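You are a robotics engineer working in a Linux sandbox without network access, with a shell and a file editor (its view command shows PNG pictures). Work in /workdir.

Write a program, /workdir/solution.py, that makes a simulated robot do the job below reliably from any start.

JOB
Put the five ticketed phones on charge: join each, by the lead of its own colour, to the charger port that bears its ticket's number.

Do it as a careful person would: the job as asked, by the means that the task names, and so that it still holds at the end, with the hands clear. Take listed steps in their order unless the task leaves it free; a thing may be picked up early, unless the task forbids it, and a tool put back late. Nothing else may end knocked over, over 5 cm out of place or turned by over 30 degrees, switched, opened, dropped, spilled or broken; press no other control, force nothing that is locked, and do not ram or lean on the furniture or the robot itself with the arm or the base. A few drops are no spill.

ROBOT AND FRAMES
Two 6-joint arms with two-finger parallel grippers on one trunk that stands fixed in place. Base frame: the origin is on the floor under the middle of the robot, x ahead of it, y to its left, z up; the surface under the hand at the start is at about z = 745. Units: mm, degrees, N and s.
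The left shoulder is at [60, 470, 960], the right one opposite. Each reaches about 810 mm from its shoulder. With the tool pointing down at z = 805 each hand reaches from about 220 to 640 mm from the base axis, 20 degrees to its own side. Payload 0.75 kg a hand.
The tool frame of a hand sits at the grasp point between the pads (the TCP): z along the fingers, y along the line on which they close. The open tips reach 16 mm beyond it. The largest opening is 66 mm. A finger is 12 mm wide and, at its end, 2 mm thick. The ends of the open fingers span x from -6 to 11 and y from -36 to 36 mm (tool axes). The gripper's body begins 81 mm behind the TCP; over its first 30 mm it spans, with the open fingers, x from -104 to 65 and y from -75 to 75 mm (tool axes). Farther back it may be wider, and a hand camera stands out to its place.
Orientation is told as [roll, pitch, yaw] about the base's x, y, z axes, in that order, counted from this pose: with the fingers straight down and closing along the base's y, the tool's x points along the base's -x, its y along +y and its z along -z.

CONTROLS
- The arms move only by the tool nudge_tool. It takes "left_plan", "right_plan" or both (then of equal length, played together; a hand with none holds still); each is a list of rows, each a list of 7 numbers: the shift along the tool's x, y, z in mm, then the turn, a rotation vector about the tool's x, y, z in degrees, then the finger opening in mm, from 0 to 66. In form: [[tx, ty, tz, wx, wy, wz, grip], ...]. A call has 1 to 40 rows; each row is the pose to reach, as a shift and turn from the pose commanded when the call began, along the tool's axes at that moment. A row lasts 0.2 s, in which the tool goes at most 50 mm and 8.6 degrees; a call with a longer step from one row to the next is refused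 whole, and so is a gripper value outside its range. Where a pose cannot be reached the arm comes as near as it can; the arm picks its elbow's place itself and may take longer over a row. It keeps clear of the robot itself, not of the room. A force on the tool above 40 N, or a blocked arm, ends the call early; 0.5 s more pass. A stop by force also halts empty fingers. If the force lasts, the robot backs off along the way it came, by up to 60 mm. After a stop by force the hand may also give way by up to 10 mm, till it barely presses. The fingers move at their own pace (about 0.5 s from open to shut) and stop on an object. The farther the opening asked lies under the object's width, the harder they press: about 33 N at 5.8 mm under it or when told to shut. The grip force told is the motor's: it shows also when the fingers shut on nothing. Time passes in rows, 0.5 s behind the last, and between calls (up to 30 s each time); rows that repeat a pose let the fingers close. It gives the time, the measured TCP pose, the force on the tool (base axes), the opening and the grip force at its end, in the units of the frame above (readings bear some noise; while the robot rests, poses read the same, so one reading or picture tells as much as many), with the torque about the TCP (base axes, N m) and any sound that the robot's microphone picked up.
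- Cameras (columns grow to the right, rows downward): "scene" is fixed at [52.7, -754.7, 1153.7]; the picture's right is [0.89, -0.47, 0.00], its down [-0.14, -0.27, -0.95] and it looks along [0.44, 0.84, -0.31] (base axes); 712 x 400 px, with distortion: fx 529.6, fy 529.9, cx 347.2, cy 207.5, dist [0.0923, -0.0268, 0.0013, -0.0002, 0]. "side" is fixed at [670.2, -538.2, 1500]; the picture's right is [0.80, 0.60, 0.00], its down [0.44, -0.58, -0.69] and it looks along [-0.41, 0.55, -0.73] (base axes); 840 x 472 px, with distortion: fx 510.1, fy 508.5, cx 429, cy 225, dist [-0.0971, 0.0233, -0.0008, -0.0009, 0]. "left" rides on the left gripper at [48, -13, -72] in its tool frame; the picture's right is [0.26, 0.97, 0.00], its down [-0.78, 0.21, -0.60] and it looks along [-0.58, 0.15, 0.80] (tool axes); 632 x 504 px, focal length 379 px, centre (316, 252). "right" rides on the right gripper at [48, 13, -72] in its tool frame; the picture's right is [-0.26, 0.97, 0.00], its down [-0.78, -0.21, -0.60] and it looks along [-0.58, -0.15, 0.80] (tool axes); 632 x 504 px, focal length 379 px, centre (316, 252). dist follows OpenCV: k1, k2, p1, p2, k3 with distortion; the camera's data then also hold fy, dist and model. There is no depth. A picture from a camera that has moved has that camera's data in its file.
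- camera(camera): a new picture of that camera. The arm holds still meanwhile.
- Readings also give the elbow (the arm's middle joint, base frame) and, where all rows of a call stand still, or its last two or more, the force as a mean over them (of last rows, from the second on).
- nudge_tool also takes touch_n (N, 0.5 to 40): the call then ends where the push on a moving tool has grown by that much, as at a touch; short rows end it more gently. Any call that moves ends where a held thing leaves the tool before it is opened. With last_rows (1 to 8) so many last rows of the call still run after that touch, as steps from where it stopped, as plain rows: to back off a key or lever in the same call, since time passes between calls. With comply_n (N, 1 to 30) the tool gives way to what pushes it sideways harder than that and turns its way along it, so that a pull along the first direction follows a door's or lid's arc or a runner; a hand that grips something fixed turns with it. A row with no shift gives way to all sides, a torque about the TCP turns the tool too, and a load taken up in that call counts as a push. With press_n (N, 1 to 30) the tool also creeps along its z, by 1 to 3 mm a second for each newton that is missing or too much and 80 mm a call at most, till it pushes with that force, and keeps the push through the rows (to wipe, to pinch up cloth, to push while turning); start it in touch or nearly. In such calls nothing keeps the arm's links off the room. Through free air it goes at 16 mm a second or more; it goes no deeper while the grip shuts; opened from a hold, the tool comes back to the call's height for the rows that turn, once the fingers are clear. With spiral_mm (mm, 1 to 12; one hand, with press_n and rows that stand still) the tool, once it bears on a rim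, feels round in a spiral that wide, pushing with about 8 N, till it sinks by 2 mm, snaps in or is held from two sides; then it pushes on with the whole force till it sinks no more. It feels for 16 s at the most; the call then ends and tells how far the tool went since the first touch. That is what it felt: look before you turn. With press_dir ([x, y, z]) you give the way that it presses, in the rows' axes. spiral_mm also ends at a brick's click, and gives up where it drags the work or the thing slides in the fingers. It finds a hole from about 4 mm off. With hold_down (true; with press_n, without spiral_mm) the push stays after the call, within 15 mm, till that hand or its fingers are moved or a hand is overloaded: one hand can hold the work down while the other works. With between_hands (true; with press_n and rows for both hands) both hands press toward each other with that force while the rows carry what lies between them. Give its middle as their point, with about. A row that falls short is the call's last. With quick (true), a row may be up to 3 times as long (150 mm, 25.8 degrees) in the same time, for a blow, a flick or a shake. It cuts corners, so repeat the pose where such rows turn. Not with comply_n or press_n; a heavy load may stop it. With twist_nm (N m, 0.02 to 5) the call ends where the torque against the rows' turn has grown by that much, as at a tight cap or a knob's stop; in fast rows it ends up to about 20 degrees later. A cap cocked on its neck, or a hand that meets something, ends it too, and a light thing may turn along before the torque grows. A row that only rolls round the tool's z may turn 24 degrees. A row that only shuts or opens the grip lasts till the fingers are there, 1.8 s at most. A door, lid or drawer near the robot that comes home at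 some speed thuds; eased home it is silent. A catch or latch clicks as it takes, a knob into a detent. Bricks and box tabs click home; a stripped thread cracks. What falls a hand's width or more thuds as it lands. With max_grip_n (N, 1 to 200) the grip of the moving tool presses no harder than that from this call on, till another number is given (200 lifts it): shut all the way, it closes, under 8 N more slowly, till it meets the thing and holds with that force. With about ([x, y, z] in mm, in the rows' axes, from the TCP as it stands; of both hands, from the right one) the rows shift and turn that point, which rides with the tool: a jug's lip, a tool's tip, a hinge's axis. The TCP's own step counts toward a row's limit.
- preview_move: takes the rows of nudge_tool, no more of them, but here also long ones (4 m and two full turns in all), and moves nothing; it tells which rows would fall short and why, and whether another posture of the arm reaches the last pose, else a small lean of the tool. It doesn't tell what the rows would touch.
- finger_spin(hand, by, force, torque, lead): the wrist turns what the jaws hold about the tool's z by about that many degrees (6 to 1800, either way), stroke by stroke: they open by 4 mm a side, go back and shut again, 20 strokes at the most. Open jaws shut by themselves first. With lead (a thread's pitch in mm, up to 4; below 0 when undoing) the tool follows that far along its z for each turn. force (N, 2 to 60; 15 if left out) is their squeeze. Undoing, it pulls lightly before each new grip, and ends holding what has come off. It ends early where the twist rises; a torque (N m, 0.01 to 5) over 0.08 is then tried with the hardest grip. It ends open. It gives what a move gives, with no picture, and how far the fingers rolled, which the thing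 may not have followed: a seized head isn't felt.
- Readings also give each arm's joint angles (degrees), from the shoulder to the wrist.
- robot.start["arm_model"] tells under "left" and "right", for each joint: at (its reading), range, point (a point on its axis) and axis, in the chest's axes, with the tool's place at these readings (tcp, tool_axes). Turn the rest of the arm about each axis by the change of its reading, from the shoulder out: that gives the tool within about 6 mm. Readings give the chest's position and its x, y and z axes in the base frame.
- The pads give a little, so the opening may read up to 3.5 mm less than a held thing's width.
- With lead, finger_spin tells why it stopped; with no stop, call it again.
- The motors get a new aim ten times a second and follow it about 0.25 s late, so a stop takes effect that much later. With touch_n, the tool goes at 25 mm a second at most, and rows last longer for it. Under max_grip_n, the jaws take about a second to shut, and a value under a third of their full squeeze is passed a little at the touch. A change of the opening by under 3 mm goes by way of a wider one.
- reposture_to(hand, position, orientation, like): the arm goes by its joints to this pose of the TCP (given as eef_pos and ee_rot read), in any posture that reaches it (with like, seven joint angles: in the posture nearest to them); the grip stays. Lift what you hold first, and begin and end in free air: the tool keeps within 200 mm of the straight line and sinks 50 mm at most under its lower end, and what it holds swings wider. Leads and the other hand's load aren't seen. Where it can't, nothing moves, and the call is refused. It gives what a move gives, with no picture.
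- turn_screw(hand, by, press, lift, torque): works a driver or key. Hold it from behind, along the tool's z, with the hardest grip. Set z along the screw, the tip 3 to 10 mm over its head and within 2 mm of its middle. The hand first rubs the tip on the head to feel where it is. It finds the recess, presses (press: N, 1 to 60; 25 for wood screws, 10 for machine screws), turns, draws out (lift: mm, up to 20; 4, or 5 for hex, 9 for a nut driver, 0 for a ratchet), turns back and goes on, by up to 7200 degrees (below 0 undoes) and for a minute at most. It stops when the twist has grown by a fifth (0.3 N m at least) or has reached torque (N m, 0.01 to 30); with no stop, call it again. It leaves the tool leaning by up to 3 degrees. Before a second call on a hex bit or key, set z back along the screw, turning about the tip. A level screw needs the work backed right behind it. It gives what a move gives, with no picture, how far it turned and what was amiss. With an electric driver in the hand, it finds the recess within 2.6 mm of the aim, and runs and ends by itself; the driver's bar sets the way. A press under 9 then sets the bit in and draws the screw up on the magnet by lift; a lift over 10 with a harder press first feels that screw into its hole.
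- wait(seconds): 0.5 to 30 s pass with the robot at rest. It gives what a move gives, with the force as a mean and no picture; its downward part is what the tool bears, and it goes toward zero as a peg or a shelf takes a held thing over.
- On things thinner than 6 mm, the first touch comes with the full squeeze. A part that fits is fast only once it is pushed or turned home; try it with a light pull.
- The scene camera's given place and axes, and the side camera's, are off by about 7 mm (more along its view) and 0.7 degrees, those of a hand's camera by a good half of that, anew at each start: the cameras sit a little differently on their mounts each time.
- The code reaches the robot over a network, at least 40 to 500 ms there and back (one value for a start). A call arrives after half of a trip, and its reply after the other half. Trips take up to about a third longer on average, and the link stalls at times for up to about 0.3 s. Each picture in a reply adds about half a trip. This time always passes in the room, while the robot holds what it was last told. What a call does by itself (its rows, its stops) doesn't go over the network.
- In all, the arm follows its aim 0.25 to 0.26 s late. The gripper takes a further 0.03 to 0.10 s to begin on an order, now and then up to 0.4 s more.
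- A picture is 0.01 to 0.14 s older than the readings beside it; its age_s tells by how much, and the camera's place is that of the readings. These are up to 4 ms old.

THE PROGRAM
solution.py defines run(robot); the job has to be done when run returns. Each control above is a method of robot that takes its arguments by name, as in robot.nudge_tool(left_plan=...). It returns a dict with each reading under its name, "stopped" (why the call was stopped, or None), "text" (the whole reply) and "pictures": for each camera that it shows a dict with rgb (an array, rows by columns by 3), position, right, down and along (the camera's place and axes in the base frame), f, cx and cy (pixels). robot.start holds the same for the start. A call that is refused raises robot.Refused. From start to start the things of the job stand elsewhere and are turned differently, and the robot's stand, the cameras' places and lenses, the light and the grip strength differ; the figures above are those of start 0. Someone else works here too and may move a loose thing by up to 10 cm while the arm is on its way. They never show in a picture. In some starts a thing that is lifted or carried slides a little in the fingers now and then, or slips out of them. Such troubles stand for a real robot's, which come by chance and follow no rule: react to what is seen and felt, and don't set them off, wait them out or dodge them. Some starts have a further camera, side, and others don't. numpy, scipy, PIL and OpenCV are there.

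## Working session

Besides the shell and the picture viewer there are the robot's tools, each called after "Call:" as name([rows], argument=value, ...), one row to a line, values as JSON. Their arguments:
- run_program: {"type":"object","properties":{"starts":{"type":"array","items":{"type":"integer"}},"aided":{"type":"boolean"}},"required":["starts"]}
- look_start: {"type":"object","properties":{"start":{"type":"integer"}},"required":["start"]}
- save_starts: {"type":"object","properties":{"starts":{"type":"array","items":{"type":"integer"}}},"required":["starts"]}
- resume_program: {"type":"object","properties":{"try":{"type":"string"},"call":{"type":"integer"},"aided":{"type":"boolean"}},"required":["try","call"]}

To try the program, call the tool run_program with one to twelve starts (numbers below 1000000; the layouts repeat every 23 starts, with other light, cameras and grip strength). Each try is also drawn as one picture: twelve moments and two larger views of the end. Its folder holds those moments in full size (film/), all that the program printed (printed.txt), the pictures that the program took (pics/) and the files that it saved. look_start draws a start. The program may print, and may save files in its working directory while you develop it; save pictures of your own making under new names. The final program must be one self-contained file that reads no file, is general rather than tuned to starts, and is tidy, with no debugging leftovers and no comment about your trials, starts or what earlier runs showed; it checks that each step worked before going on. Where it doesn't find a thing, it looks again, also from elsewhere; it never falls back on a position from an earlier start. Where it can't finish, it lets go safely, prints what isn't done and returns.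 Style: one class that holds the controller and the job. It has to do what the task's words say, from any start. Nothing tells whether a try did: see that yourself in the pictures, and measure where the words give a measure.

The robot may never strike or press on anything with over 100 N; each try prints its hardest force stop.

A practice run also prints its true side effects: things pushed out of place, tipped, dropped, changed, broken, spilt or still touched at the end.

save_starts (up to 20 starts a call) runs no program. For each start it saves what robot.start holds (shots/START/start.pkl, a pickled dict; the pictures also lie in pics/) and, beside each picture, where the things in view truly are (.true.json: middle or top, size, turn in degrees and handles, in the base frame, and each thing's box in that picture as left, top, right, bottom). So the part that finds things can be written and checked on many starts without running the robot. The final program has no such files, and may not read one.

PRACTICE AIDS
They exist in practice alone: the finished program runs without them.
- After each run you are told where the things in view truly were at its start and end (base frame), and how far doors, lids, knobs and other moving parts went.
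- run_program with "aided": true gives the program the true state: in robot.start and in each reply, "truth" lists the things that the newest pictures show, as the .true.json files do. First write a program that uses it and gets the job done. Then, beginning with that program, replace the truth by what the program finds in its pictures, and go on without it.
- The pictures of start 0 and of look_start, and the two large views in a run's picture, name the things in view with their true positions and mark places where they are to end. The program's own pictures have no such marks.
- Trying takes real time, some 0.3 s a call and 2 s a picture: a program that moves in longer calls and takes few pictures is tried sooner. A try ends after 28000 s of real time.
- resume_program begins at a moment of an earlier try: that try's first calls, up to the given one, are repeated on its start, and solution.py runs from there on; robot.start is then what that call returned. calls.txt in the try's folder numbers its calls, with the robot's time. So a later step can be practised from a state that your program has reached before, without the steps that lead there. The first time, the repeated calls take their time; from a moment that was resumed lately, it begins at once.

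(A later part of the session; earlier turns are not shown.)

```bash
cd /workdir && cat src/e_job.py; cat dev.py; cat xa.py; cat off.py; cat tools.py
```

```text
    # ------------------------------------------------------------------ looking about

    def survey(self):
        """Finds the rack with both hands, reads the tickets and notes where the plugs lie."""
        views = []
        for arm in self.arms:
            self.sight_fingers(arm)
        for aside in ((0, 0, 0), (-40, 50, 40), (20, -30, -30)):
            for arm in self.arms:
                seen = []
                for place, pitch in (((400, 130, 960), -25), ((380, 20, 930), -10), ((400, 260, 930), -15)):
                    self.travel(arm, self.from_base(arm, np.add(place, aside) * (1, arm.side, 1), pitch=pitch))
                    seen.append(self.look(arm))
                for y in (0, 150, 260) if arm.side > 0 else (-175, -290, -360):
                    goal = hand_pose(np.add((-160, y, 150), aside), pitch=-5)
                    if any(view.rack_points for view in seen) and self.ease(arm, goal):
                        self.travel(arm, goal)
                        seen.append(self.look(arm))
                arm.located = arm.located or sum(view.rack_points > 0 for view in seen) >= 3
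                views += [view for view in seen if view.rack_points]
            if all(arm.located for arm in self.arms) and self.read_tickets(views):
                break
        else:
            raise RuntimeError("the charger and the tickets could not be made out")
        for view in views:
            self.chart(view)
        for plug in self.plugs:
            fits = [fit for view in views if (fit := self.spot_plug(view, plug))]
            support = [sum(other.quality for other in fits if np.linalg.norm((other.pose - fit.pose)[:2, 3]) < 10)
                       for fit in fits]
            if fits:
                plug.pose = fits[np.argmax(support)].pose

    def look_down(self, place, arms):
        """Looks down on a place of the table with the first hand that gets there, and notes the plugs in sight."""
        for aside, arm in itertools.product((0, 45, 90), arms):
            goal = hand_pose((min(place[0] - 16, -55), place[1] + aside * arm.side, 125))
            if self.ease(arm, goal) > 10:
                self.travel(arm, goal, grip=66)
                view = self.look(arm)
                self.chart(view)
                view.found = []
                for plug in self.plugs:
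                    if not plug.seated and (fit := self.spot_plug(view, plug)):
                        plug.pose = fit.pose
                        view.found.append(plug.hole)
                return view
        return None

    def nearer_arms(self, y):
        """Both arms; first the one on whose side a place lies."""
        return sorted(self.arms, key=lambda arm: -arm.side * (y + arm.state[RACK][1]))

    def find(self, plug):
        """A picture from above with the plug near its middle; looks all over the table if need be."""
        last = middle_of(plug.pose)[:2]
        others = sorted(itertools.product((-70, -170, -270), range(-450, 451, 150)), key=lambda place: np.hypot(*(place - last)))
        if plug.partner.seated:
            others = [place for place in others if abs(place[1] - plug.partner.hole) < 500]
        for place in [last, *others]:
            for _ in range(2):
                between = abs(place[1] + self.arms[0].state[RACK][1]) < 60
                view = self.look_down(place, self.nearer_arms(plug.hole if between else place[1]))
                if view is None or plug.hole not in view.found:
                    break
                if np.hypot(*(middle_of(plug.pose)[:2] - place)) < 50:
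                    return view
                place = middle_of(plug.pose)[:2]
        raise RuntimeError("the plug was not found")

    # ------------------------------------------------------------------ planning

    def next_plug(self, loose):
        """The plug to take first, so that as few plugs as can be come to lie under other leads."""
        def hindrance(plug, waiting):
            def end(other):
                return other.pose[1, 3] if other.hole in waiting else other.hole

            x, y = middle_of(plug.pose)[:2]
            cost = max(0, abs(plug.hole - end(plug.partner)) - 300) / 60
            for other in self.plugs:
                if other.hole not in waiting and other.lead is not plug.lead:
                    low, high = sorted((other.hole, end(other.partner)))
                    cost += (low - 15 < y < high + 15) * (1 if other.partner.hole in waiting else 0.5)
                    cost += 2 * (abs(other.hole - y) < 40 and x > -85)
            return cost

        @functools.cache
        def best(waiting):
            return min(((hindrance(plug, waiting) + best(waiting - {plug.hole})[0], plug)
                        for plug in loose if plug.hole in waiting), key=lambda pair: pair[0], default=(0, None))

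        return best(frozenset(plug.hole for plug in loose))[1]

    def clutter(self, view, plug, behind, opening):
        """How much of the room that the open fingers need is taken up by other things than the plug."""
        length, width, height = plug.size.body
        others = np.uint8(view.labels < FREE)
        body = carry(plug.pose, list(itertools.product((-length - 12, 1), (-width / 2 - 1, width / 2 + 1), (-height / 2, height / 2))))
        own = cv2.fillConvexPoly(np.zeros_like(others), cv2.convexHull(np.int32(project(view, view.camera, body))), 1)
        others[(own > 0) & (view.labels == plug.lead.number)] = 0
        x, y = np.meshgrid(np.arange(-8, 8.1) - behind, np.arange(-opening / 2 - 3, opening / 2 + 3.1))
        points = carry(plug.pose, np.dstack([x, y, 0 * x]))
        return sample(others, project(view, view.camera, points)).mean()

    def grips(self, view, plug):
        """Ways to take a lying plug, the best first."""
        found = []
        for behind, spare in itertools.product((12.5, 16, 9.5, 19, 6, 22), (14, 8)):
            opening = plug.size.body[1] + spare
            cost = 40 * self.clutter(view, plug, behind, opening) + abs(behind - 13) / 8 + 0.3 * (spare < 10)
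            cost += plug.setbacks * 0.4 * self.random.random()
            for lean, reverse, extra in ((-33, False, 0), (-25, False, 0.2), (-18, False, 0.5), (0, False, 0.6), (0, True, 1.5)):
                found.append(SimpleNamespace(pose=grip_on(plug.size, lean, behind, reverse), opening=opening,
                                             cost=cost + extra, plugs_in=lean < 0 and 9 < behind < 20))
        return sorted(found, key=lambda grip: grip.cost)

    def plan_leg(self, view, plug):
        """The hand and the grip with which to take a plug, and whether they can plug it in as well."""
        lying, best = frame((0, 0, heading(plug.pose)), plug.pose[:3, 3]), None
        for grip in self.grips(view, plug):
            if best and grip.cost > best.cost:
                break
            for arm in self.arms:
                taking = self.ease(arm, lying @ grip.pose)
                if taking > 8:
                    plugging = grip.plugs_in and self.ease(arm, seat_of(plug, -plug.size.nose[0] - 3) @ grip.pose)
                    cost = grip.cost + max(0, 20 - taking) / 15 + (max(0, 20 - plugging) / 8 if plugging > 8 else 3)
                    cost += 0.2 * (arm is not self.nearer_arms(plug.hole)[0])
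                    if best is None or cost < best.cost:
                        best = SimpleNamespace(arm=arm, grip=grip, direct=plugging > 8, cost=cost)
        if best is None:
            raise RuntimeError("no hand reaches the plug")
        return best

    def free_spot(self, arm, plug, held_at, near):
        """A clear place near a given one where this hand can lay the plug down, if can be for the hand that plugs it in."""
        taker, usual = self.nearer_arms(plug.hole)[0], grip_on(plug.size, -33, 12.5)
        clear = np.uint8((self.table == FREE) | (self.table == plug.lead.number))
        for other in self.plugs:
            if other is not plug:
                pose = seat_of(other) if other.seated else other.pose
                ends = np.int32(cells(carry(pose, [(5, 0, 0), (-55 if other.seated else -30, 0, 0)])))
                cv2.line(clear, *ends, 0, 40 if other.seated else 16)
        room = cv2.distanceTransform(clear, cv2.DIST_L2, 3)
        spots = [frame((0, 0, turn * DEG), (x, near[1] + y, plug.size.body[2] / 2))
                 for x in range(-200, -29, 10) for y in range(-80, 81, 10) for turn in (0, -20, 20, -45, 45, -90, 90)]
        outline = [(x, y, 0) for x in (-32, -22, -12, -2, 6) for y in ((-9, 0, 9) if -25 < x < 0 else (0,))]
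        clearances = sample(room, cells([carry(spot, outline) for spot in spots])).min(1)
        costs = [abs(heading(spot)) * 4 + np.hypot(*(spot[:2, 3] - near)) / 25 - min(clearance, 16)
                 for spot, clearance in zip(spots, clearances)]
        fallback = None
        for index in np.argsort(costs)[:500]:
            spot = spots[index]
            if self.ease(arm, spot @ held_at) > 10:
                fallback = spot if fallback is None else fallback
                doubtful = nudged(spot, (0, 0, taker.side * 12 * DEG, 5, -taker.side * 10, 0))
                if min(self.ease(taker, pose @ usual) for pose in (spot, doubtful)) > 12:
                    return spot
        if fallback is None:
            raise RuntimeError("there is no room to lay the plug down")
        return fallback

    # ------------------------------------------------------------------ handling a plug

    def pick(self, arm, plug, grip):
        """Takes a lying plug and lifts it."""
        def level(pose):
            return frame((0, 0, heading(pose)), pose[:3, 3])

        self.travel(arm, shifted(level(plug.pose) @ grip.pose @ frame(shift=(8, 0, 0)), (0, 0, 30)), grip=grip.opening + 10)
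        view = self.look(arm)
        self.chart(view)
        fit = self.spot_plug(view, plug)
        if fit is None or np.linalg.norm(middle_of(fit.pose) - middle_of(plug.pose)) > 10 or fit.pose[:3, 0] @ plug.pose[:3, 0] < 0.95:
            raise RuntimeError("the plug no longer lies where it lay")
        plug.pose = fit.pose
        goal, tips = level(plug.pose) @ grip.pose, np.array([4, 0, 16])
        self.move(arm, shifted(goal, (0, 0, 11)), stride=8, grip=grip.opening)
        for height, tolerance in ((8, (2, 1.2, 3)), (0, (2, 2, 1))):
            place = carry(goal, tips) + (0, 0, height)
            for _ in range(3):
                miss = (carry(self.tool(arm), tips) - place) @ plug.pose[:3, :3]
                if np.all(np.abs(miss) < tolerance) or arm.force[2] > 6:
                    break
                self.trim(arm, tips, place)
        if (carry(self.tool(arm), tips) - carry(goal, tips))[2] > 3.5:
            raise RuntimeError("the fingers came down on something")
        self.set_grip(arm, 0)
        if abs(arm.width - plug.size.body[1] + 0.7) > 1.5:
            raise RuntimeError("the fingers did not close on the plug alone")
        arm.held, plug.in_hand = plug, inverse(grip.pose)
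        here, back = self.tool(arm), -plug.pose[:3, 0] * (1, 1, 0) * (plug.pose[0, 0] > 0)
        self.move(arm, shifted(here, back * 6 + (0, 0, 5)), shifted(here, back * 22 + (0, 0, 14)),
                  shifted(here, back * 25 + (0, 0, 45)), stride=10)

    def check_hold(self, arm):
        """Looks how the plug sits between the fingers."""
        if abs(arm.width - arm.held.size.body[1] + 0.7) > 1.5 or not self.sight_held_plug(arm, self.look(arm)):
            raise RuntimeError("the plug is not held as it should be")

    def lay_down(self, arm, spot):
        plug = arm.held
        goal = spot @ inverse(plug.in_hand)
        goal = shifted(goal, (0, 0, max(0.5, 2 - carry(goal, FINGERTIP)[:, 2].min())))
        self.travel(arm, shifted(goal, (0, 0, 14)))
        self.move(arm, goal, stride=4)
        plug.pose = spot
        self.let_go(arm)

    def let_go(self, arm, spare=12):
        self.set_grip(arm, min(arm.width + spare, 66))
        arm.held, here = None, self.tool(arm)
        self.move(arm, shifted(here, (0, 0, 14) - here[:3, 2] * 8), shifted(here, (0, 0, 25) - here[:3, 2] * 40), stride=10)

    def line_up(self, arm):
        """Brings the tip of the plug's nose to the mouth of its hole, in ever shorter steps."""
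        plug = arm.held
        for gap in (22, 10):
            self.move(arm, seat_of(plug, gap) @ inverse(plug.in_hand), stride=6)
            self.check_hold(arm)
        grip = inverse(plug.in_hand)
        if not 0.15 < grip[0, 2] < 0.7 or carry(grip, FINGERTIP)[:, 0].max() > -2:
            raise RuntimeError("the plug has shifted too far in the fingers")
        tip = carry(plug.in_hand, (plug.size.nose[0], 0, 0))
        for _ in range(10):
            at = carry(self.tool(arm), tip)
            if at[0] > -3 and np.abs(at[1:] - (plug.hole, HOLE_HEIGHT)).max() < 0.5:
                break
            self.trim(arm, tip, (min(0.55 * at[0], -1.8), plug.hole, HOLE_HEIGHT))
        self.trim(arm, tip, (1.5, plug.hole, HOLE_HEIGHT))

    def press(self, arm, force, **options):
        """Presses the plug forward and eases off again; tells whether it snapped in, and how deep its nose is."""
        forward = self.tool(arm)[0, :3]
        reply = self.nudge(arm, [[0, 0, 0, 0, 0, 0, arm.grip]] * 15, press_n=force, press_dir=forward.tolist(), **options)
        depth = carry(self.tool(arm) @ arm.held.in_hand, (arm.held.size.nose[0], 0, 0))[0]
        self.nudge(arm, [[*(-forward * force * part).tolist(), 0, 0, 0, arm.grip] for part in (0.2, 0.4, 0.4)])
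        return "snap" in reply["text"], depth

    def plug_in(self, arm):
        plug = arm.held
        self.travel(arm, shifted(seat_of(plug, 25) @ inverse(plug.in_hand), (0, 0, 15)))
        for _ in range(3):
            self.line_up(arm)
            snapped, depth = self.press(arm, 12)
            if not snapped and depth < 2.5:
                snapped, depth = self.press(arm, 12, spiral_mm=3)
            for force in (18, 26):
                if not snapped and depth >= 2.5:
                    snapped, depth = self.press(arm, force)
            if snapped or depth >= 2.5:
                plug.seated = True
                return self.let_go(arm, 8 if plug.kind == "large" else 16)
        raise RuntimeError("the plug did not go into its hole")

    def advance(self, plug, by_turns=True):
        """Takes a plug into its hole, or else to where the right hand for that can take it."""
        view = self.find(plug)
        leg = self.plan_leg(view, plug)
        arm, taker = leg.arm, self.nearer_arms(plug.hole)[0]
        near = np.array([-110, -arm.state[RACK][1]])
        if arm is taker:
            near[1] += arm.side * np.clip(arm.side * (plug.pose[1, 3] - near[1]), 60, 200)
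        goal = (0, plug.hole) if leg.direct else near
        if by_turns and not plug.partner.seated and np.hypot(*(plug.partner.pose[:2, 3] - goal)) > SLACK_SPAN:
            return self.advance(plug.partner, False)
        if not leg.direct:
            self.look_down(near, [arm, taker])
            spot = self.free_spot(arm, plug, leg.grip.pose, near)
        self.pick(arm, plug, leg.grip)
        self.check_hold(arm)
        return self.plug_in(arm) if leg.direct else self.lay_down(arm, spot)

    def recover(self, arm):
        """Brings a hand that was at work back to a safe state, empty and above the table."""
        plug, here = arm.held, self.tool(arm)
        if plug:
            plug.pose = shifted(frame(shift=here[:3, 3]), (0, 0, -here[2, 3]))
        if plug and arm.width > 5:
            self.move(arm, shifted(here, (-15, 0, 5)), stride=5)
            self.lay_down(arm, self.free_spot(arm, plug, inverse(plug.in_hand), np.array([-110, here[1, 3]])))
        elif here[2, 3] < TRAVEL_HEIGHT - 15:
            self.let_go(arm)
        arm.held = None

    # ------------------------------------------------------------------ the job

    def inspect(self):
        """Looks at every plug that is taken to be in its hole; those that are not seen there count as loose."""
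        doubtful = [plug for plug in self.plugs if plug.seated]
        for back, height, pitch in ((-60, 120, -5), (-80, 105, -20)):
            for plug in sorted(doubtful, key=lambda plug: -plug.hole):
                arm = self.nearer_arms(plug.hole)[0]
                goal = hand_pose((back, plug.hole, height), pitch=pitch)
                if any(plug is other for other in doubtful) and self.ease(arm, goal):
                    self.travel(arm, goal, grip=66)
                    view = self.look(arm)
                    for other in [other for other in doubtful if abs(other.hole - plug.hole) < 70]:
                        out = self.sight_seated_plug(view, other)
                        if out is not None and out < 2.5:
                            doubtful = [each for each in doubtful if each is not other]
        for plug in doubtful:
            plug.seated, plug.pose = False, frame(shift=(-30, plug.hole, 0))
        return not doubtful

    def plug_in_all(self):
        for _ in range(60):
            loose = [plug for plug in self.plugs if not plug.seated and plug.setbacks < MOST_SETBACKS]
            if not loose:
                if self.inspect():
                    return
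                continue
            plug = self.next_plug(loose)
            try:
                self.advance(plug)
            except (RuntimeError, self.robot.Refused) as trouble:
                print(f"Setback with the {plug.kind} plug of the phone in bay {plug.lead.number + 1}: {trouble}")
                plug.setbacks += 1
                for arm in self.arms:
                    self.recover(arm)

    def work(self):
        try:
            self.survey()
            self.plug_in_all()
        except (RuntimeError, self.robot.Refused) as trouble:
            print("Given up:", trouble)
        for arm in self.arms:
            self.park(arm)
        for plug in self.plugs:
            if not plug.seated:
                print(f"Not done: the {plug.kind} plug of the phone in bay {plug.lead.number + 1} is not plugged in.")


import pickle, os, time, traceback
np.set_printoptions(suppress=True, linewidth=200, precision=1)
COL = ['purple', 'green', 'blue', 'yellow', 'red']
def say(*a): print(*a, file=open('notes.txt', 'a'))
def fmt(T): return '%s %s' % (T[:3, 3].round(1), Rotation.from_matrix(T[:3, :3] * [-1, 1, -1]).as_euler('xyz', degrees=True).round(1))
def fmp(T): return 'None' if T is None else '%s %s' % (T[:3, 3].round(1), Rotation.from_matrix(T[:3, :3]).as_euler('xyz', degrees=True).round(1))
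def nm(p): return '%s %s' % (p.kind, COL[p.lead.number])
class Spy:
    def __init__(s, robot): s.r = robot; s.start = robot.start; s.n = 0; s.truth = {}; s.last = robot.start; s.Refused = robot.Refused; s.c = None; s.tn = {}
    def __getattr__(s, name):
        f = getattr(s.r, name)
        def call(**k):
            rep = f(**k); s.n += 1
            for t in rep.get('truth', []):
                s.truth[t['name']] = t; s.tn[t['name']] = s.n
                if 'phone' in t['name'] and s.c is None: s.c = round((t['centre'][1] - BAYS[COL.index(t['name'].split()[0])] - 5) / 50) * 50 + 5
            if name != 'camera':
                s.last = rep
                if 'heard' in rep['text']: say('    heard', s.n, [l for l in rep['text'].split('\n') if 'heard' in l])
            return rep
        return call
class Dev(ChargingJob):
    def save(s, tag):
        d = {k: v for k, v in s.__dict__.items() if k != 'robot'}
        pickle.dump((s.robot.n, d), open('ck%04d.pkl' % s.robot.n, 'wb')); say('CK', s.robot.n, 't%.0f' % s.robot.last['time'], tag)
    def follow(s, arm, path):
        q0 = arm.joints
        try: super().follow(arm, path)
        finally: say('  #%d %s t%.0f' % (s.robot.n, arm.name[0], s.robot.last['time']), fmt(s.tool(arm)), 'want', ((path[-1] - q0)[:3] / DEG * 100).round().astype(int), 'miss', ((arm.joints - path[-1]) / DEG * 100).round().astype(int), 'F', arm.force, 'w', arm.width, 'j5 %.0f' % (arm.joints[4] / DEG), s.robot.last['stopped'] or '')
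    def trim(s, arm, point, place):
        super().trim(arm, point, place); say('     trim to', np.array(place), 'off', carry(s.tool(arm), point) - place)
    def sight_rack(s, arm, view):
        a = s.tool(arm); view.n = s.robot.n
        pickle.dump((s.robot.n, s.arms.index(arm) if False else int(arm is s.arms[1]), {k: v for k, v in s.__dict__.items() if k not in ('robot', 'table')}, {k: t for k, t in s.robot.truth.items() if s.robot.tn[k] == s.robot.n}, s.robot.c), open('looks.pkl', 'ab'))
        n = super().sight_rack(arm, view); d = twist(inverse(a) @ s.tool(arm))
        say('  #%d look %s' % (s.robot.n, arm.name[0]), n, (d[:3] / DEG).round(1), d[3:].round(1)); return n
    def survey(s):
        super().survey()
        for p in s.plugs: say('SURVEY', nm(p), p.hole, fmp(p.pose), true_plug(s, p, 99))
    def advance(s, plug, *a):
        s.save('ADVANCE ' + nm(plug))
        try: return super().advance(plug, *a)
        except Exception as e: say('SETBACK', nm(plug), repr(e)); raise
    def find(s, plug):
        v = super().find(plug); say(' found', nm(plug), fmp(plug.pose), 'q %.2f' % s.spot_plug(v, plug).quality, true_plug(s, plug)); return v
    def plan_leg(s, view, plug):
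        t = time.process_time(); l = super().plan_leg(view, plug); say(' leg', l.arm.name, 'direct' if l.direct else 'relay', 'cost %.1f grip %.1f' % (l.cost, l.grip.cost), fmt(l.grip.pose), l.grip.opening, 'cpu %.1f' % (time.process_time() - t)); return l
    def free_spot(s, *a):
        t = time.process_time(); p = super().free_spot(*a); say(' spot', fmp(p), 'cpu %.1f' % (time.process_time() - t)); return p
    def set_grip(s, arm, width):
        super().set_grip(arm, width); say(' grip', width, '->', arm.width, s.robot.last[arm.name + '_grip_force'], 'F', arm.force)
    def sight_held_plug(s, arm, view):
        ok = super().sight_held_plug(arm, view); p = arm.held
        say(' held', ok, fmt(inverse(p.in_hand)), ok and round(p.fit.share, 2), fmp(s.tool(arm) @ p.in_hand), true_plug(s, p)); return ok
    def sight_seated_plug(s, view, p):
        o = super().sight_seated_plug(view, p); say(' seated', nm(p), o, round(p.fit.share, 2), p.fit.value[3:], true_plug(s, p)); return o
    def press(s, arm, force, **o):
        p = arm.held; a = carry(s.tool(arm) @ p.in_hand, (p.size.nose[0], 0, 0)) - (0, p.hole, 40); r = super().press(arm, force, **o)
        say(' PRESS', nm(p), force, o, 'from', a, 'to', carry(s.tool(arm) @ p.in_hand, (p.size.nose[0], 0, 0)) - (0, p.hole, 40), r[0], 'depth %.1f' % r[1], 'F', arm.force); return r
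    def inspect(s):
        s.save('INSPECT'); r = super().inspect(); say('INSPECTED', r); return r
def resume(robot, path):
    j = Dev.__new__(Dev); n, d = pickle.load(open(path, 'rb')); j.__dict__.update(d); j.robot = Spy(robot); j.robot.n = n
    for arm in j.arms:
        if arm.name + '_eef_pos' in robot.start:
            q = arm.joints; j.take_readings(arm, robot.start); arm.command = arm.command + arm.joints - q
    return j
def true_plug(j, plug, age=0):
    name = nm(plug) + ' plug'; t = j.robot.truth.get(name)
    if not t or j.robot.tn[name] < j.robot.n - age: return ''
    a = (t['yaw'] + 90) * DEG; d = (plug.size.body[0] - plug.size.nose[0]) / 2
    return 'TRUE %s yaw %s tilt %s' % ((np.array(t['centre']) - (525, j.robot.c or 0, 745) + (d * np.cos(a), d * np.sin(a), 0)).round(1), t['yaw'] + 90, t.get('tilt'))
def run(robot):
    try: Dev(Spy(robot)).work()
    except Exception: say(traceback.format_exc()); raise
    say('END')
import pickle,json,glob,cv2,numpy as np,time,sys
np.set_printoptions(suppress=True,linewidth=190,precision=2)
exec(''.join(open(f).read() for f in sorted(glob.glob('/workdir/src/[a-y]_*.py'))))
def getpic(path):
    c=json.load(open(path[:-4]+'.json')); c['rgb']=cv2.imread(path)[:,:,::-1]; return c
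class Fake:
    def __init__(s,st): s.start=pickle.load(open(f'/workdir/shots/{st}/start.pkl','rb'))
    def camera(s,camera): return {'pictures':{camera:getpic(s.path)}}
def replay(job,arm,path):
    job.robot.path=path; v=job.look(arm); v.path=path; return v
from tools import montage,zoom
def dots(im,v,cam,P,col,s=1,r=1):
    for u in project(v,cam,np.array(P,float)):
        if np.abs(u).max()<3000: cv2.circle(im,tuple(int(round(x)) for x in (u+.5)*s-.5),r,col,-1)
    return im
def raw(v,s=1): return cv2.resize(cv2.imread(v.path),None,fx=s,fy=s,interpolation=cv2.INTER_CUBIC)
PAL=np.array([(0,0,0),(200,200,200),(40,80,120),(255,0,255),(0,100,0)],np.uint8)
def looks(run):
    f=open(f'/workdir/runs/{run}/looks.pkl','rb'); L=[]
    while True:
        try: L.append(pickle.load(f))
        except EOFError: break
    P=sorted(p for p in glob.glob(f'/workdir/runs/{run}/pics/*.png') if not p.split('/')[-1].startswith('000_') and ('left' in p or 'right' in p))
    P.sort(key=lambda p:int(p.split('/')[-1].split('_')[0]))
    P=P[-len(L):] if len(P)>len(L) else P
    return {l[0]:(l,p) for l,p in zip(L,P)}
HUE=[-92,128,-138,45,1]
def again(run,n,L=None):
    (n,a,taken,held),p=(L or looks(run))[n]; job=ChargingJob(Fake(0)); job.taken=taken
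    job.leads=[SimpleNamespace(number=k,hue=h*DEG) for k,h in enumerate(HUE)]
    arm=SimpleNamespace(**a); arm.held=None; v=job.new_view(arm,getpic(p)); v.path=p; v.rack_points=job.sight_rack(arm,v); v.camera=job.camera(arm); job.chart(v); v.held=held
    return job,arm,v
MP=np.array([(200,50,150),(0,200,0),(255,80,0),(0,220,255),(0,0,255),(180,180,180),(0,0,0)],np.uint8)
def fmp(T): return 'None' if T is None else '%s %s' % (T[:3, 3].round(1), Rotation.from_matrix(T[:3, :3]).as_euler('xyz', degrees=True).round(1))
def outline(im,v,pose,size,s,col=(0,255,255)):
    cam=inverse(pose)@v.camera; e=plug_edges(cam[:3,3],size)
    o=unit(np.cross(e.tangent,e.point-cam[:3,3])); o*=-np.sign((o*e.higher).sum(1,keepdims=True)); P=e.point+o*e.radius[:,None]
    dots(im,v,cam,P[e.shown],col,s); dots(im,v,cam,P[~e.shown],(0,0,255),s); return im
def crop(im,v,P,s,n=400):
    u=project(v,v.camera,np.array([P],float))[0]*s; return cv2.getRectSubPix(im,(n,n),(float(u[0]),float(u[1])))
import cv2, numpy as np, sys
def montage(paths, cols, scale=1.0, out='tmp/m.png', labels=None):
    ims=[cv2.imread(p) if isinstance(p,str) else p for p in paths]
    ims=[cv2.resize(i,None,fx=scale,fy=scale,interpolation=cv2.INTER_AREA if scale<1 else cv2.INTER_CUBIC) for i in ims]
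    h=max(i.shape[0] for i in ims); w=max(i.shape[1] for i in ims)
    rows=(len(ims)+cols-1)//cols
    M=np.zeros((rows*h,cols*w,3),np.uint8)
    for k,i in enumerate(ims):
        r,c=divmod(k,cols); M[r*h:r*h+i.shape[0],c*w:c*w+i.shape[1]]=i
        if labels: cv2.putText(M,str(labels[k]),(c*w+4,r*h+16),0,0.55,(0,255,255),2)
    cv2.imwrite(out,M)
def zoom(path,x0,y0,x1,y1,s,grid=20,gain=1.0):
    im=cv2.imread(path) if isinstance(path,str) else path
    M=np.array([[s,0,-x0*s+0],[0,s,-y0*s+0]],float)
    z=cv2.warpAffine(im,M,(int((x1-x0)*s),int((y1-y0)*s)),flags=cv2.INTER_CUBIC)
    z=np.clip(z*gain,0,255).astype(np.uint8)
    if grid:
        for x in range((x0//grid+1)*grid,x1,grid):
            cv2.line(z,(int((x-x0)*s),0),(int((x-x0)*s),8),(0,255,255),1); cv2.putText(z,str(x),(int((x-x0)*s)+2,20),0,0.4,(0,255,255),1)
        for y in range((y0//grid+1)*grid,y1,grid):
            cv2.line(z,(0,int((y-y0)*s)),(8,int((y-y0)*s)),(0,255,255),1); cv2.putText(z,str(y),(10,int((y-y0)*s)+4),0,0.4,(0,255,255),1)
    return z
```

```bash
cd /workdir && ls runs && for s in 0 1 2 10; do echo == $s; wc -l runs/013_start$s/notes.txt; ls runs/013_start$s/pics | wc -l; done; grep -n -E "PRESS|ADVANCE|SETBACK|heard| leg " runs/013_start0/notes.txt | head -70; nproc
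```

```text
003_start7
004_start0
005_start2
005_start4
006_start2
007_start2
008_start2
009_start2
010_start2
010_start30
010_start9
011_start2
012_start2
013_start0
013_start1
013_start10
013_start2
== 0
1942 runs/013_start0/notes.txt
1132
== 1
2588 runs/013_start1/notes.txt
1430
== 2
2078 runs/013_start2/notes.txt
1182
== 10
1791 runs/013_start10/notes.txt
950
37:CK 26 t47 ADVANCE large green
42: leg left direct cost 0.1 grip 0.1 [-17.5   0.   16.5] [  0. -33.   0.] 30.9 cpu 0.1
69: PRESS large green 12 {} from [ 0.7 -0.1 -0.1] to [ 2.  -2.6 -6.8] False depth 2.1 F [-5.7  3.1  3.3]
70: PRESS large green 12 {'spiral_mm': 3} from [ 2.  -2.6 -6.8] to [ 1.9  3.3 -7.2] False depth 1.9 F [-3.7 -3.7 -0.4]
85: PRESS large green 12 {} from [ 1.3 -0.2 -0.5] to [ 2.7 -1.3 -3.1] False depth 2.9 F [-11.3   5.6   8. ]
86: PRESS large green 18 {} from [ 2.7 -1.3 -3.1] to [ 4.1 -1.4 -7.8] False depth 3.6 F [-9.1  5.2  7.8]
87: PRESS large green 26 {} from [ 4.1 -1.4 -7.8] to [ 12.9   0.9 -20.4] False depth 15.4 F [ 4.7 -3.1  2.4]
90:CK 66 t151 ADVANCE large blue
94: leg left relay cost 3.3 grip 0.1 [-17.5   0.   16.5] [  0. -33.   0.] 30.9 cpu 7.9
113:CK 82 t196 ADVANCE large blue
118: leg right direct cost 0.1 grip 0.1 [-17.5   0.   16.5] [  0. -33.   0.] 30.9 cpu 0.2
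163: PRESS large blue 12 {} from [0.7 1.2 0.3] to [ 1.3  1.3 -0. ] False depth 1.3 F [-9.7 -6.2  9.2]
164:    heard 114 ['heard: snap']
165: PRESS large blue 12 {'spiral_mm': 3} from [ 1.3  1.3 -0. ] to [7.6 0.1 0.5] True depth 7.6 F [3.1 2.7 0.8]
168:CK 117 t262 ADVANCE small blue
173: leg left relay cost 3.3 grip 0.1 [-17.8   0.   17. ] [  0. -33.   0.] 26.1 cpu 7.9
194:CK 135 t312 ADVANCE small blue
199: leg right direct cost 0.1 grip 0.1 [-17.8   0.   17. ] [  0. -33.   0.] 26.1 cpu 0.2
202:SETBACK small blue RuntimeError('the plug no longer lies where it lay')
205:CK 142 t331 ADVANCE small blue
260:SETBACK small blue RuntimeError('the plug was not found')
261:CK 196 t458 ADVANCE small blue
291: leg right direct cost 0.5 grip 0.5 [-14.8   0.   17. ] [  0. -33.   0.] 26.1 cpu 0.2
294:SETBACK small blue RuntimeError('the plug no longer lies where it lay')
297:CK 228 t531 ADVANCE small blue
301: leg right direct cost 0.6 grip 0.6 [-17.8   0.   17. ] [  0. -33.   0.] 20.1 cpu 0.2
304:SETBACK small blue RuntimeError('the plug no longer lies where it lay')
307:CK 234 t546 ADVANCE small blue
311: leg right direct cost 0.8 grip 0.8 [-21.3   0.   17. ] [  0. -33.   0.] 20.1 cpu 0.3
314:SETBACK small blue RuntimeError('the plug no longer lies where it lay')
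317:CK 240 t560 ADVANCE small blue
323: leg right direct cost 0.4 grip 0.4 [-14.8   0.   17. ] [  0. -33.   0.] 26.1 cpu 0.2
326:SETBACK small blue RuntimeError('the plug no longer lies where it lay')
329:CK 248 t580 ADVANCE large red
333: leg right direct cost 4.6 grip 4.6 [-17.5   0.   16.5] [  0. -33.   0.] 30.9 cpu 0.3
380: PRESS large red 12 {} from [ 1.   0.3 -0.7] to [ 5.7  0.7 -6. ] False depth 5.5 F [-10.5  -7.1   4.7]
381:    heard 280 ['heard: snap']
382: PRESS large red 18 {} from [ 5.7  0.7 -6. ] to [ 8.9  0.7 -6.4] True depth 8.5 F [-12.6  -6.2   8.5]
385:CK 283 t644 ADVANCE small red
392: leg right relay cost 8.3 grip 5.1 [-24.8   0.   16.9] [  0. -25.   0.] 20.1 cpu 3.5
414:CK 304 t702 ADVANCE small red
419: leg left direct cost 0.1 grip 0.1 [-17.8   0.   17. ] [  0. -33.   0.] 26.1 cpu 0.2
462:    heard 333 ['heard: snap']
463: PRESS small red 12 {} from [-1.1 -0.1  0.4] to [4.  0.1 0.3] True depth 4.1 F [-7.   0.2  6.5]
466:CK 336 t762 ADVANCE large purple
471: leg right direct cost 0.3 grip 0.1 [-17.5   0.   16.5] [  0. -33.   0.] 30.9 cpu 0.3
512: PRESS large purple 12 {} from [ 1.2  0.5 -1. ] to [ 1.2 13.2 -9.3] False depth 1.2 F [-3.4  4.   1.3]
513: PRESS large purple 12 {'spiral_mm': 3} from [ 1.2 13.2 -9.3] to [  1.2  15.7 -15.9] False depth 1.4 F [-5.7  4.7  1.3]
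542: PRESS large purple 12 {} from [1.5 0.7 0.3] to [  1.6   1.4 -16.4] False depth 1.7 F [ 2.6  5.5 -1.6]
543: PRESS large purple 12 {'spiral_mm': 3} from [  1.6   1.4 -16.4] to [  3.2   1.9 -13.3] False depth 3.3 F [-1.9  6.2  0.6]
544: PRESS large purple 18 {} from [  3.2   1.9 -13.3] to [  5.8   3.5 -18.3] False depth 4.3 F [-8.6  1.6  3.2]
545: PRESS large purple 26 {} from [  5.8   3.5 -18.3] to [ 10.5  17.8 -17.7] False depth 7.9 F [-4.8  7.5  0.8]
548:CK 392 t875 ADVANCE small green
553: leg right direct cost 0.4 grip 0.4 [-21.3   0.   17. ] [  0. -33.   0.] 26.1 cpu 0.4
601: PRESS small green 12 {} from [ 0.8  0.7 -0.5] to [ 6.2  0.5 -5.3] False depth 6.1 F [-8.9 -2.5  2.3]
602:    heard 427 ['heard: snap']
603: PRESS small green 18 {} from [ 6.2  0.5 -5.3] to [ 10.5   0.6 -12.8] False depth 10.1 F [-13.8  -2.5   3.7]
604: PRESS small green 26 {} from [ 10.5   0.6 -12.8] to [ 17.9   0.2 -23.4] False depth 16.7 F [-15.1  -1.5  -1.7]
605:    heard 430 ['heard: pop']
608:CK 431 t950 ADVANCE large yellow
612: leg right relay cost 3.3 grip 0.1 [-17.5   0.   16.5] [  0. -33.   0.] 30.9 cpu 5.1
637:CK 450 t994 ADVANCE small yellow
641: leg right relay cost 3.3 grip 0.1 [-17.8   0.   17. ] [  0. -33.   0.] 26.1 cpu 6.4
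658:CK 465 t1036 ADVANCE small purple
706:SETBACK small purple RuntimeError('the plug was not found')
707:CK 512 t1128 ADVANCE small purple
756:SETBACK small purple RuntimeError('the plug was not found')
757:CK 560 t1224 ADVANCE small purple
806:SETBACK small purple RuntimeError('the plug was not found')
807:CK 608 t1322 ADVANCE small purple
2
```

View /workdir/start0/pics/000_side.png

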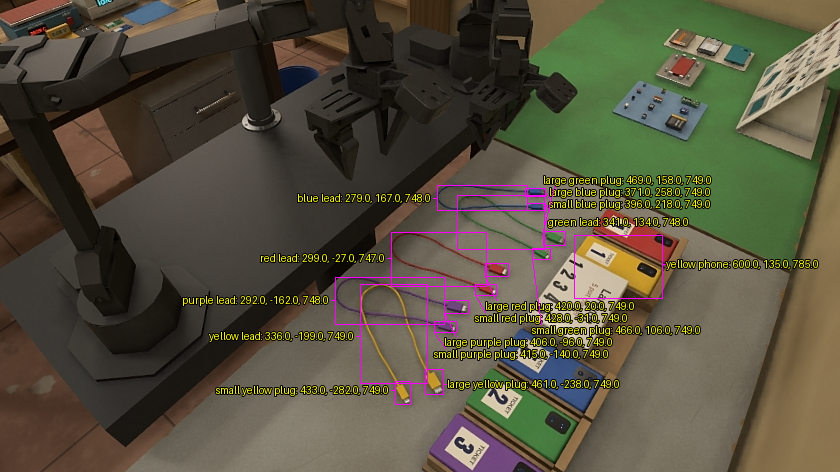

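```bash
cd /workdir && for s in 0 1 2 10; do echo == $s; tail -1 runs/013_start$s/calls.txt | cut -c1-150; grep -c camera runs/013_start$s/calls.txt; stat -c '%y %n' runs/013_start$s/ck0026.pkl runs/013_start$s/notes.txt runs/013_start$s/calls.txt 2>/dev/null; ls runs/013_start$s | head -3; done; sed -n 37,90p runs/013_start0/notes.txt; free -g
```

```text
== 0
1611 3542.0 s nudge_tool
562
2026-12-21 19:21:12.692772351 +0000 runs/013_start0/ck0026.pkl
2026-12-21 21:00:06.419932359 +0000 runs/013_start0/notes.txt
1970-01-01 00:00:00.000000000 +0000 runs/013_start0/calls.txt
calls.txt
ck0026.pkl
ck0066.pkl
== 1
2117 4526.4 s nudge_tool
711
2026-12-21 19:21:10.691727787 +0000 runs/013_start1/ck0026.pkl
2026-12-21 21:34:43.165331533 +0000 runs/013_start1/notes.txt
1970-01-01 00:00:00.000000000 +0000 runs/013_start1/calls.txt
calls.txt
ck0026.pkl
ck0052.pkl
== 2
1707 3924.5 s nudge_tool
587
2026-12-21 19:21:11.035727799 +0000 runs/013_start2/ck0026.pkl
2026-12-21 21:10:32.266789476 +0000 runs/013_start2/notes.txt
1970-01-01 00:00:00.000000000 +0000 runs/013_start2/calls.txt
calls.txt
ck0026.pkl
ck0058.pkl
== 10
1375 2950.0 s nudge_tool
471
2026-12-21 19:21:02.253007482 +0000 runs/013_start10/ck0026.pkl
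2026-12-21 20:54:22.816360822 +0000 runs/013_start10/notes.txt
1970-01-01 00:00:00.000000000 +0000 runs/013_start10/calls.txt
calls.txt
ck0026.pkl
ck0052.pkl
CK 26 t47 ADVANCE large green
  #27 r t61 [-204.7 -369.3  215.9] [-0.  -0.4  0.6] want [   61 -1186  -120] miss [ 47 -26  36 -20 -48  -2] F [ 1.2  0.3 -1.5] w 66.1 j5 69 
  #28 l t64 [-74.6 154.4 126.7] [-0.  -0.4 -0.2] want [ 1769  4689 -4710] miss [-10 -35  29 -26 -25 -22] F [-2.1  2.4 -0.4] w 66.0 j5 69 
  #29 look l 81 [0. 0. 0.] [ 0.1 -0.2  0.5]
 found large green [-47.4 154.    4.4] [-0.1  0.7  5. ] q 0.83 TRUE [-47.7 153.6   4. ] yaw 4.0 tilt 90
 leg left direct cost 0.1 grip 0.1 [-17.5   0.   16.5] [  0. -33.   0.] 30.9 cpu 0.1
  #30 l t70 [-67.9 150.   45.4] [  0.1 -32.7   4.8] want [ 996   90 2408] miss [ -28   65 -118  115   17 -158] F [-0.6 -0.2  0.9] w 41.0 j5 34 
  #31 look l 44 [-0.  0. -0.] [ 0.3 -0.2 -0.5]
  #32 l t72 [-63.3 150.9  32.9] [ -0.2 -33.3   4.5] want [-68 205  -6] miss [ 18  -9  -8 -36   0  30] F [-0.6  1.1  1.7] w 31.0 j5 32 
  #33 l t74 [-64.2 153.3  27.5] [  0.4 -32.9   4.6] want [-13  56  -8] miss [ 4  8  5  4 13 23] F [-0.9  1.4  1. ] w 31.0 j5 32 
     trim to [-58.1 153.2  12.8] off [-0.7  0.6 -0.9]
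  #34 l t75 [-63.7 152.8  20.2] [  0.6 -32.6   4.7] want [ -1 121 -75] miss [ -1  -3  12 -11 -10  39] F [-1.2  1.9  0.3] w 31.0 j5 32 
     trim to [-58.1 153.2   4.8] off [-0.3  0.2 -0.2]
 grip 0 -> 15.8 33.1 F [-0.8  2.1  1. ]
  #36 l t79 [-88.  153.   62.5] [  0.9 -32.4   4.8] want [ 269 -800  414] miss [-24  26   2  17 -15 -25] F [ 0.6 -1.6 -1.9] w 15.8 j5 36 
  #37 look l 13 [-0.  0.  0.] [ 0.  -0.  -0.1]
 held True [-17.7  -0.4  16. ] [  0.3 -32.9  -0.6] 0.8 [-70.1 155.2  46.9] [0.6 0.5 5.7] TRUE [-71.7 154.7  47. ] yaw 5.0 tilt 90
  #38 l t84 [-55.3  30.2  70.9] [  1.1 -32.8  -1.6] want [  485  1636 -3392] miss [ 38 -17  35 -18  33 -34] F [ 0.2 -0.7  0.2] w 15.8 j5 49 
  #39 l t86 [-48.5  32.   57. ] [  0.8 -32.9  -1.3] want [-65 205 -87] miss [ -8 -25  31 -11  -3 -63] F [-2.4  2.9  0.6] w 15.8 j5 47 
  #40 look l 28 [-0.1  0.  -0. ] [ 0.2 -0.   0.1]
 held True [-17.5  -0.4  15.9] [  0.5 -32.3  -0.3] 0.74 [-30.5  32.3  41.4] [ 0.2 -0.6 -0.8] TRUE [-32.7  31.9  42. ] yaw -1.0 tilt 90
  #41 l t89 [-35.3  31.3  55.2] [  0.3 -32.5  -0. ] want [-102  200 -401] miss [ -9   6  12 -36 -27  49] F [-2.2  3.1  0. ] w 15.8 j5 49 
  #42 look l 45 [ 0. -0. -0.] [ 0.2  0.  -0. ]
 held True [-17.9  -0.3  16.1] [  0.  -32.1  -0.3] 0.72 [-17.2  31.5  39.6] [ 0.2 -0.4  0.4] TRUE [-19.6  31.   40. ] yaw 0.0 tilt 90
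  #43 l t92 [-32.5  29.4  55.5] [  0.3 -32.6   0.1] want [-25  41 -79] miss [ 14  21 -43  21  46 -39] F [-1.5  2.   0.7] w 15.8 j5 49 
     trim to [-4.5 31.  40. ] off [-1.  -1.  -0.3]
  #44 l t93 [-30.9  29.7  55.6] [  0.2 -33.1   0.3] want [-24  13 -28] miss [ 21  -6  33 -68 -26  65] F [-1.7  2.2  1.1] w 15.8 j5 49 
     trim to [-3. 31. 40.] off [-0.7 -0.7 -0. ]
  #45 l t94 [-28.9  30.5  55.3] [ -0.2 -33.    0.7] want [-16  11 -20] miss [-12  -5   9  30 -25 -13] F [-1.7  1.4  0.8] w 15.8 j5 49 
     trim to [-2.1 31.  40. ] off [ 0.3  0.1 -0.4]
  #46 l t95 [-26.4  30.3  55.6] [ -0.5 -32.9   1.1] want [-23  33 -64] miss [ -1  -3  -7  43  16 -34] F [-3.1  2.1  0.6] w 15.8 j5 49 
     trim to [ 1.5 31.  40. ] off [-0.8 -0.1 -0.1]
 PRESS large green 12 {} from [ 0.7 -0.1 -0.1] to [ 2.  -2.6 -6.8] False depth 2.1 F [-5.7  3.1  3.3]
 PRESS large green 12 {'spiral_mm': 3} from [ 2.  -2.6 -6.8] to [ 1.9  3.3 -7.2] False depth 1.9 F [-3.7 -3.7 -0.4]
  #51 l t121 [-25.6  51.1  61.6] [ -1.  -33.3   2.6] want [ 266 -262  404] miss [-290  -93  115 -131 -150   96] F [ 2.4 -2.6 -1.4] w 15.8 j5 46 
  #52 look l 43 [-0. -0. -0.] [ 0.1 -0.  -0.1]
 held True [-17.4  -0.3  15.9] [  0.1 -31.7  -0.5] 0.79 [-7.3 52.  46.4] [-0.9 -1.6  2.4] TRUE [-9.7 51.3 47. ] yaw 2.0 tilt 91
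  #53 l t125 [-32.8  32.8  58. ] [ -0.5 -32.4   0.7] want [ 177  250 -439] miss [-25 -24  32 -89 -39 136] F [-2.8  3.3  1.1] w 15.8 j5 48 
  #54 look l 37 [ 0. -0.  0.] [ 0.1 -0.  -0.1]
 held True [-17.8  -0.2  16. ] [ -0.3 -32.   -0.1] 0.79 [-14.6  33.1  42.5] [-0.1 -0.4  0.6] TRUE [-16.6  33.   43. ] yaw 0.0 tilt 90
  #55 l t128 [-30.8  29.7  55.4] [ -0.7 -32.5   0.5] want [  -6   85 -108] miss [  9   3  -1   7  -4 -16] F [-3.4  3.6  0.3] w 15.8 j5 48 
     trim to [-3.1 31.  40. ] off [-0.8 -0.9 -0.4]
  #56 l t129 [-30.4  29.4  55.9] [ -0.7 -32.5   0.5] want [-18   5 -15] miss [ 17   0  -6   8  12 -14] F [-3.1  3.2  0.2] w 15.8 j5 48 
     trim to [-2.2 31.  40. ] off [-1.4 -1.2  0.1]
  #57 l t131 [-27.9  30.6  55.7] [ -0.7 -32.6   0.8] want [-18   6  -9] miss [ -4  15 -25  -8  11   6] F [-2.1  2.3  0.7] w 15.8 j5 48 
     trim to [-1.9 31.  40. ] off [ 0.9  0.1 -0. ]
  #58 l t132 [-25.6  30.2  55.2] [ -0.8 -32.6   1. ] want [-18  29 -52] miss [  1  13 -22  20  19 -25] F [-3.2  2.7  1. ] w 15.8 j5 48 
     trim to [ 1.5 31.  40. ] off [-0.2 -0.2 -0.5]
 PRESS large green 12 {} from [ 1.3 -0.2 -0.5] to [ 2.7 -1.3 -3.1] False depth 2.9 F [-11.3   5.6   8. ]
 PRESS large green 18 {} from [ 2.7 -1.3 -3.1] to [ 4.1 -1.4 -7.8] False depth 3.6 F [-9.1  5.2  7.8]
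 PRESS large green 26 {} from [ 4.1 -1.4 -7.8] to [ 12.9   0.9 -20.4] False depth 15.4 F [ 4.7 -3.1  2.4]
 grip 23.6 -> 23.9 0.0 F [ 2.6 -2.8 -0.5]
  #66 l t151 [-45.1  32.1  89.7] [  2.6 -28.7  -0.6] want [ 164 -821  413] miss [  63 -171  396  -97 -176  196] F [ 1.9 -2.3 -1.2] w 23.9 j5 57 
CK 66 t151 ADVANCE large blue
               total        used        free      shared  buff/cache   available
Mem:               3           0           3           0           0           3
Swap:              0           0           0
```

```bash
cd /workdir && head -40 runs/013_start0/calls.txt | cut -c1-220; cat shots/0/pics/*side*.true.json | head -c 2500; ls shots/0/pics
```

```text
1 3.8 s nudge_tool
2 6.2 s nudge_tool
3 6.5 s camera
4 10.7 s nudge_tool
5 10.9 s camera
6 14.2 s nudge_tool
7 14.4 s camera
8 17.9 s nudge_tool
9 18.2 s camera
10 21.0 s nudge_tool
11 21.3 s camera
12 23.8 s nudge_tool
13 24.1 s camera
14 27.0 s nudge_tool
15 30.0 s nudge_tool
16 30.2 s camera
17 35.0 s nudge_tool
18 35.2 s camera
19 38.4 s nudge_tool
20 38.7 s camera
21 41.2 s nudge_tool
22 41.5 s camera
23 44.1 s nudge_tool
24 44.4 s camera
25 46.7 s nudge_tool
26 46.9 s camera
27 61.0 s nudge_tool
28 64.1 s nudge_tool
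29 64.3 s camera
30 69.5 s nudge_tool
31 69.7 s camera
32 72.3 s nudge_tool
33 73.5 s nudge_tool
34 74.7 s nudge_tool
35 76.0 s nudge_tool
36 78.6 s nudge_tool
37 78.8 s camera
38 83.8 s nudge_tool
39 85.6 s nudge_tool
40 85.9 s camera
{"time_s": 0.0, "things": [{"name": "red lead", "centre": [299.0, -27.0, 747.0], "corners": [[407.0, -35.0, 749.0], [396.0, 16.0, 749.0], [217.0, -15.0, 747.0], [231.0, -65.0, 747.0]], "top_z": 749.0, "box": [391, 232, 486, 286]}, {"name": "large red plug", "centre": [420.0, 20.0, 749.0], "size": [17.0, 9.0, 35.0], "yaw": -80.0, "tilt": 90, "foot_top_z": [745.0, 754.0], "box": [485, 263, 508, 276]}, {"name": "small red plug", "centre": [428.0, -31.0, 749.0], "size": [12.0, 8.0, 30.0], "yaw": -80.0, "tilt": 90, "foot_top_z": [745.0, 753.0], "box": [475, 284, 496, 295]}, {"name": "yellow lead", "centre": [336.0, -199.0, 749.0], "corners": [[439.0, -228.0, 750.0], [281.0, -135.0, 750.0], [256.0, -177.0, 752.0], [414.0, -273.0, 749.0]], "top_z": 752.0, "box": [360, 284, 427, 383]}, {"name": "large yellow plug", "centre": [461.0, -238.0, 749.0], "size": [17.0, 9.0, 35.0], "yaw": -116.0, "tilt": 90, "foot_top_z": [745.0, 754.0], "box": [425, 369, 443, 394]}, {"name": "small yellow plug", "centre": [433.0, -282.0, 749.0], "size": [12.0, 8.0, 30.0], "yaw": -114.0, "tilt": 90, "foot_top_z": [745.0, 753.0], "box": [395, 381, 410, 404]}, {"name": "blue lead", "centre": [279.0, 167.0, 748.0], "corners": [[378.0, 206.0, 749.0], [352.0, 246.0, 749.0], [201.0, 144.0, 747.0], [232.0, 101.0, 747.0]], "top_z": 750.0, "box": [437, 185, 527, 210]}, {"name": "large blue plug", "centre": [371.0, 258.0, 749.0], "size": [17.0, 9.0, 35.0], "yaw": -57.0, "tilt": 90, "foot_top_z": [745.0, 754.0], "box": [525, 188, 545, 196]}, {"name": "small blue plug", "centre": [396.0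, 218.0, 749.0], "size": [12.0, 8.0, 30.0], "yaw": -56.0, "tilt": 90, "foot_top_z": [745.0, 753.0], "box": [527, 203, 545, 210]}, {"name": "green lead", "centre": [341.0, 134.0, 748.0], "corners": [[446.0, 156.0, 750.0], [264.0, 161.0, 748.0], [258.0, 119.0, 750.0], [445.0, 107.0, 749.0]], "top_z": 751.0, "box": [457, 195, 544, 249]}, {"name": "large green plug", "centre": [469.0, 158.0, 749.0], "size": [17.0, 9.0, 35.0], "yaw": -86.0, "tilt": 90, "foot_top_z": [745.0, 754.0], "box": [543, 231, 565, 245]}, {"name": "small green plug", "centre": [466.0, 106.0, 749.0], "size": [12.0, 8.0, 30.0], "yaw": -94.0, "tilt": 90, "foot_top_z": [745.0, 753.0], "box": [532, 248, 550, 259]}, {"name": "purple lead", "centre": [292.0, -162.0, 748.0], "corners": [[395.0, -147.0, 750.0], [384.0, -104.0, 749.0], [207.0, -169.0, 747.0], [226.0, -214.0, 747.0]], "top_z": 750.0, "box": [335, 277, 444, 324]}, {"name": "large purple plug", "000_left.json
000_left.png
000_left.true.json
000_right.json
000_right.png
000_right.true.json
000_scene.json
000_scene.png
000_scene.true.json
000_side.json
000_side.png
000_side.true.json
```

```bash
cd /workdir && python - <<'E'
import re,os,glob,time
for s in (1,10):
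    L=[l.split() for l in open(f'runs/013_start{s}/notes.txt') if l.startswith('CK')]
    calls=[l.split() for l in open(f'runs/013_start{s}/calls.txt')]
    prev=None
    for l in L[::max(1,len(L)//12)]:
        n=int(l[1]); t=int(l[2][1:]); r=os.path.getmtime(f'runs/013_start{s}/ck{n:04d}.pkl'); p=sum(1 for c in calls[:n] if c[-1]=='camera')
        if prev: print(s,time.strftime('%H:%M',time.gmtime(r)),'calls',n-prev[0],'sim',t-prev[1],'pics',p-prev[3],'real %.0f'%(r-prev[2]),'ratio %.2f'%((r-prev[2])/max(1,t-prev[1])))
        prev=(n,t,r,p)
E
ps aux --sort=-%cpu | head -5
```

```text
1 19:29 calls 108 sim 238 pics 19 real 481 ratio 2.02
1 19:34 calls 81 sim 183 pics 18 real 321 ratio 1.76
1 19:43 calls 84 sim 222 pics 20 real 508 ratio 2.29
1 19:54 calls 134 sim 273 pics 23 real 694 ratio 2.54
1 20:03 calls 104 sim 238 pics 29 real 559 ratio 2.35
1 20:23 calls 233 sim 483 pics 36 real 1204 ratio 2.49
1 20:36 calls 259 sim 541 pics 110 real 768 ratio 1.42
1 20:48 calls 244 sim 499 pics 110 real 722 ratio 1.45
1 21:03 calls 252 sim 510 pics 106 real 873 ratio 1.71
1 21:14 calls 196 sim 432 pics 70 real 667 ratio 1.54
1 21:24 calls 196 sim 413 pics 67 real 627 ratio 1.52
10 19:24 calls 50 sim 137 pics 13 real 206 ratio 1.50
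10 19:32 calls 95 sim 203 pics 19 real 459 ratio 2.26
10 19:40 calls 105 sim 232 pics 22 real 529 ratio 2.28
10 19:49 calls 101 sim 247 pics 29 real 535 ratio 2.17
10 19:53 calls 38 sim 115 pics 14 real 203 ratio 1.76
10 19:55 calls 41 sim 88 pics 15 real 141 ratio 1.60
10 20:10 calls 239 sim 496 pics 110 real 881 ratio 1.78
10 20:21 calls 188 sim 410 pics 77 real 680 ratio 1.66
10 20:35 calls 230 sim 529 pics 93 real 833 ratio 1.57
10 20:40 calls 79 sim 133 pics 22 real 331 ratio 2.49
10 20:48 calls 101 sim 176 pics 23 real 456 ratio 2.59
USER       PID %CPU %MEM    VSZ   RSS TTY      STAT START   TIME COMMAND
root         1  0.4  0.3  67512 13188 ?        S<Ll 17:36   1:08 /process_api --firecracker-init --addr 0.0.0.0:2024 --max-ws-buffer-size 32768 --block-local-connections --log-vsock-port 5002 --control-vsock-port 5001 --listen-vsock-port 2024 --tcp-readiness-only --auth-required
root      2977  0.1  0.0      0     0 ?        I    21:37   0:00 [kdamond.0]
root      2543  0.0  0.0      0     0 ?        I    18:49   0:02 [kworker/1:2-cgroup_pidlist_destroy]
```

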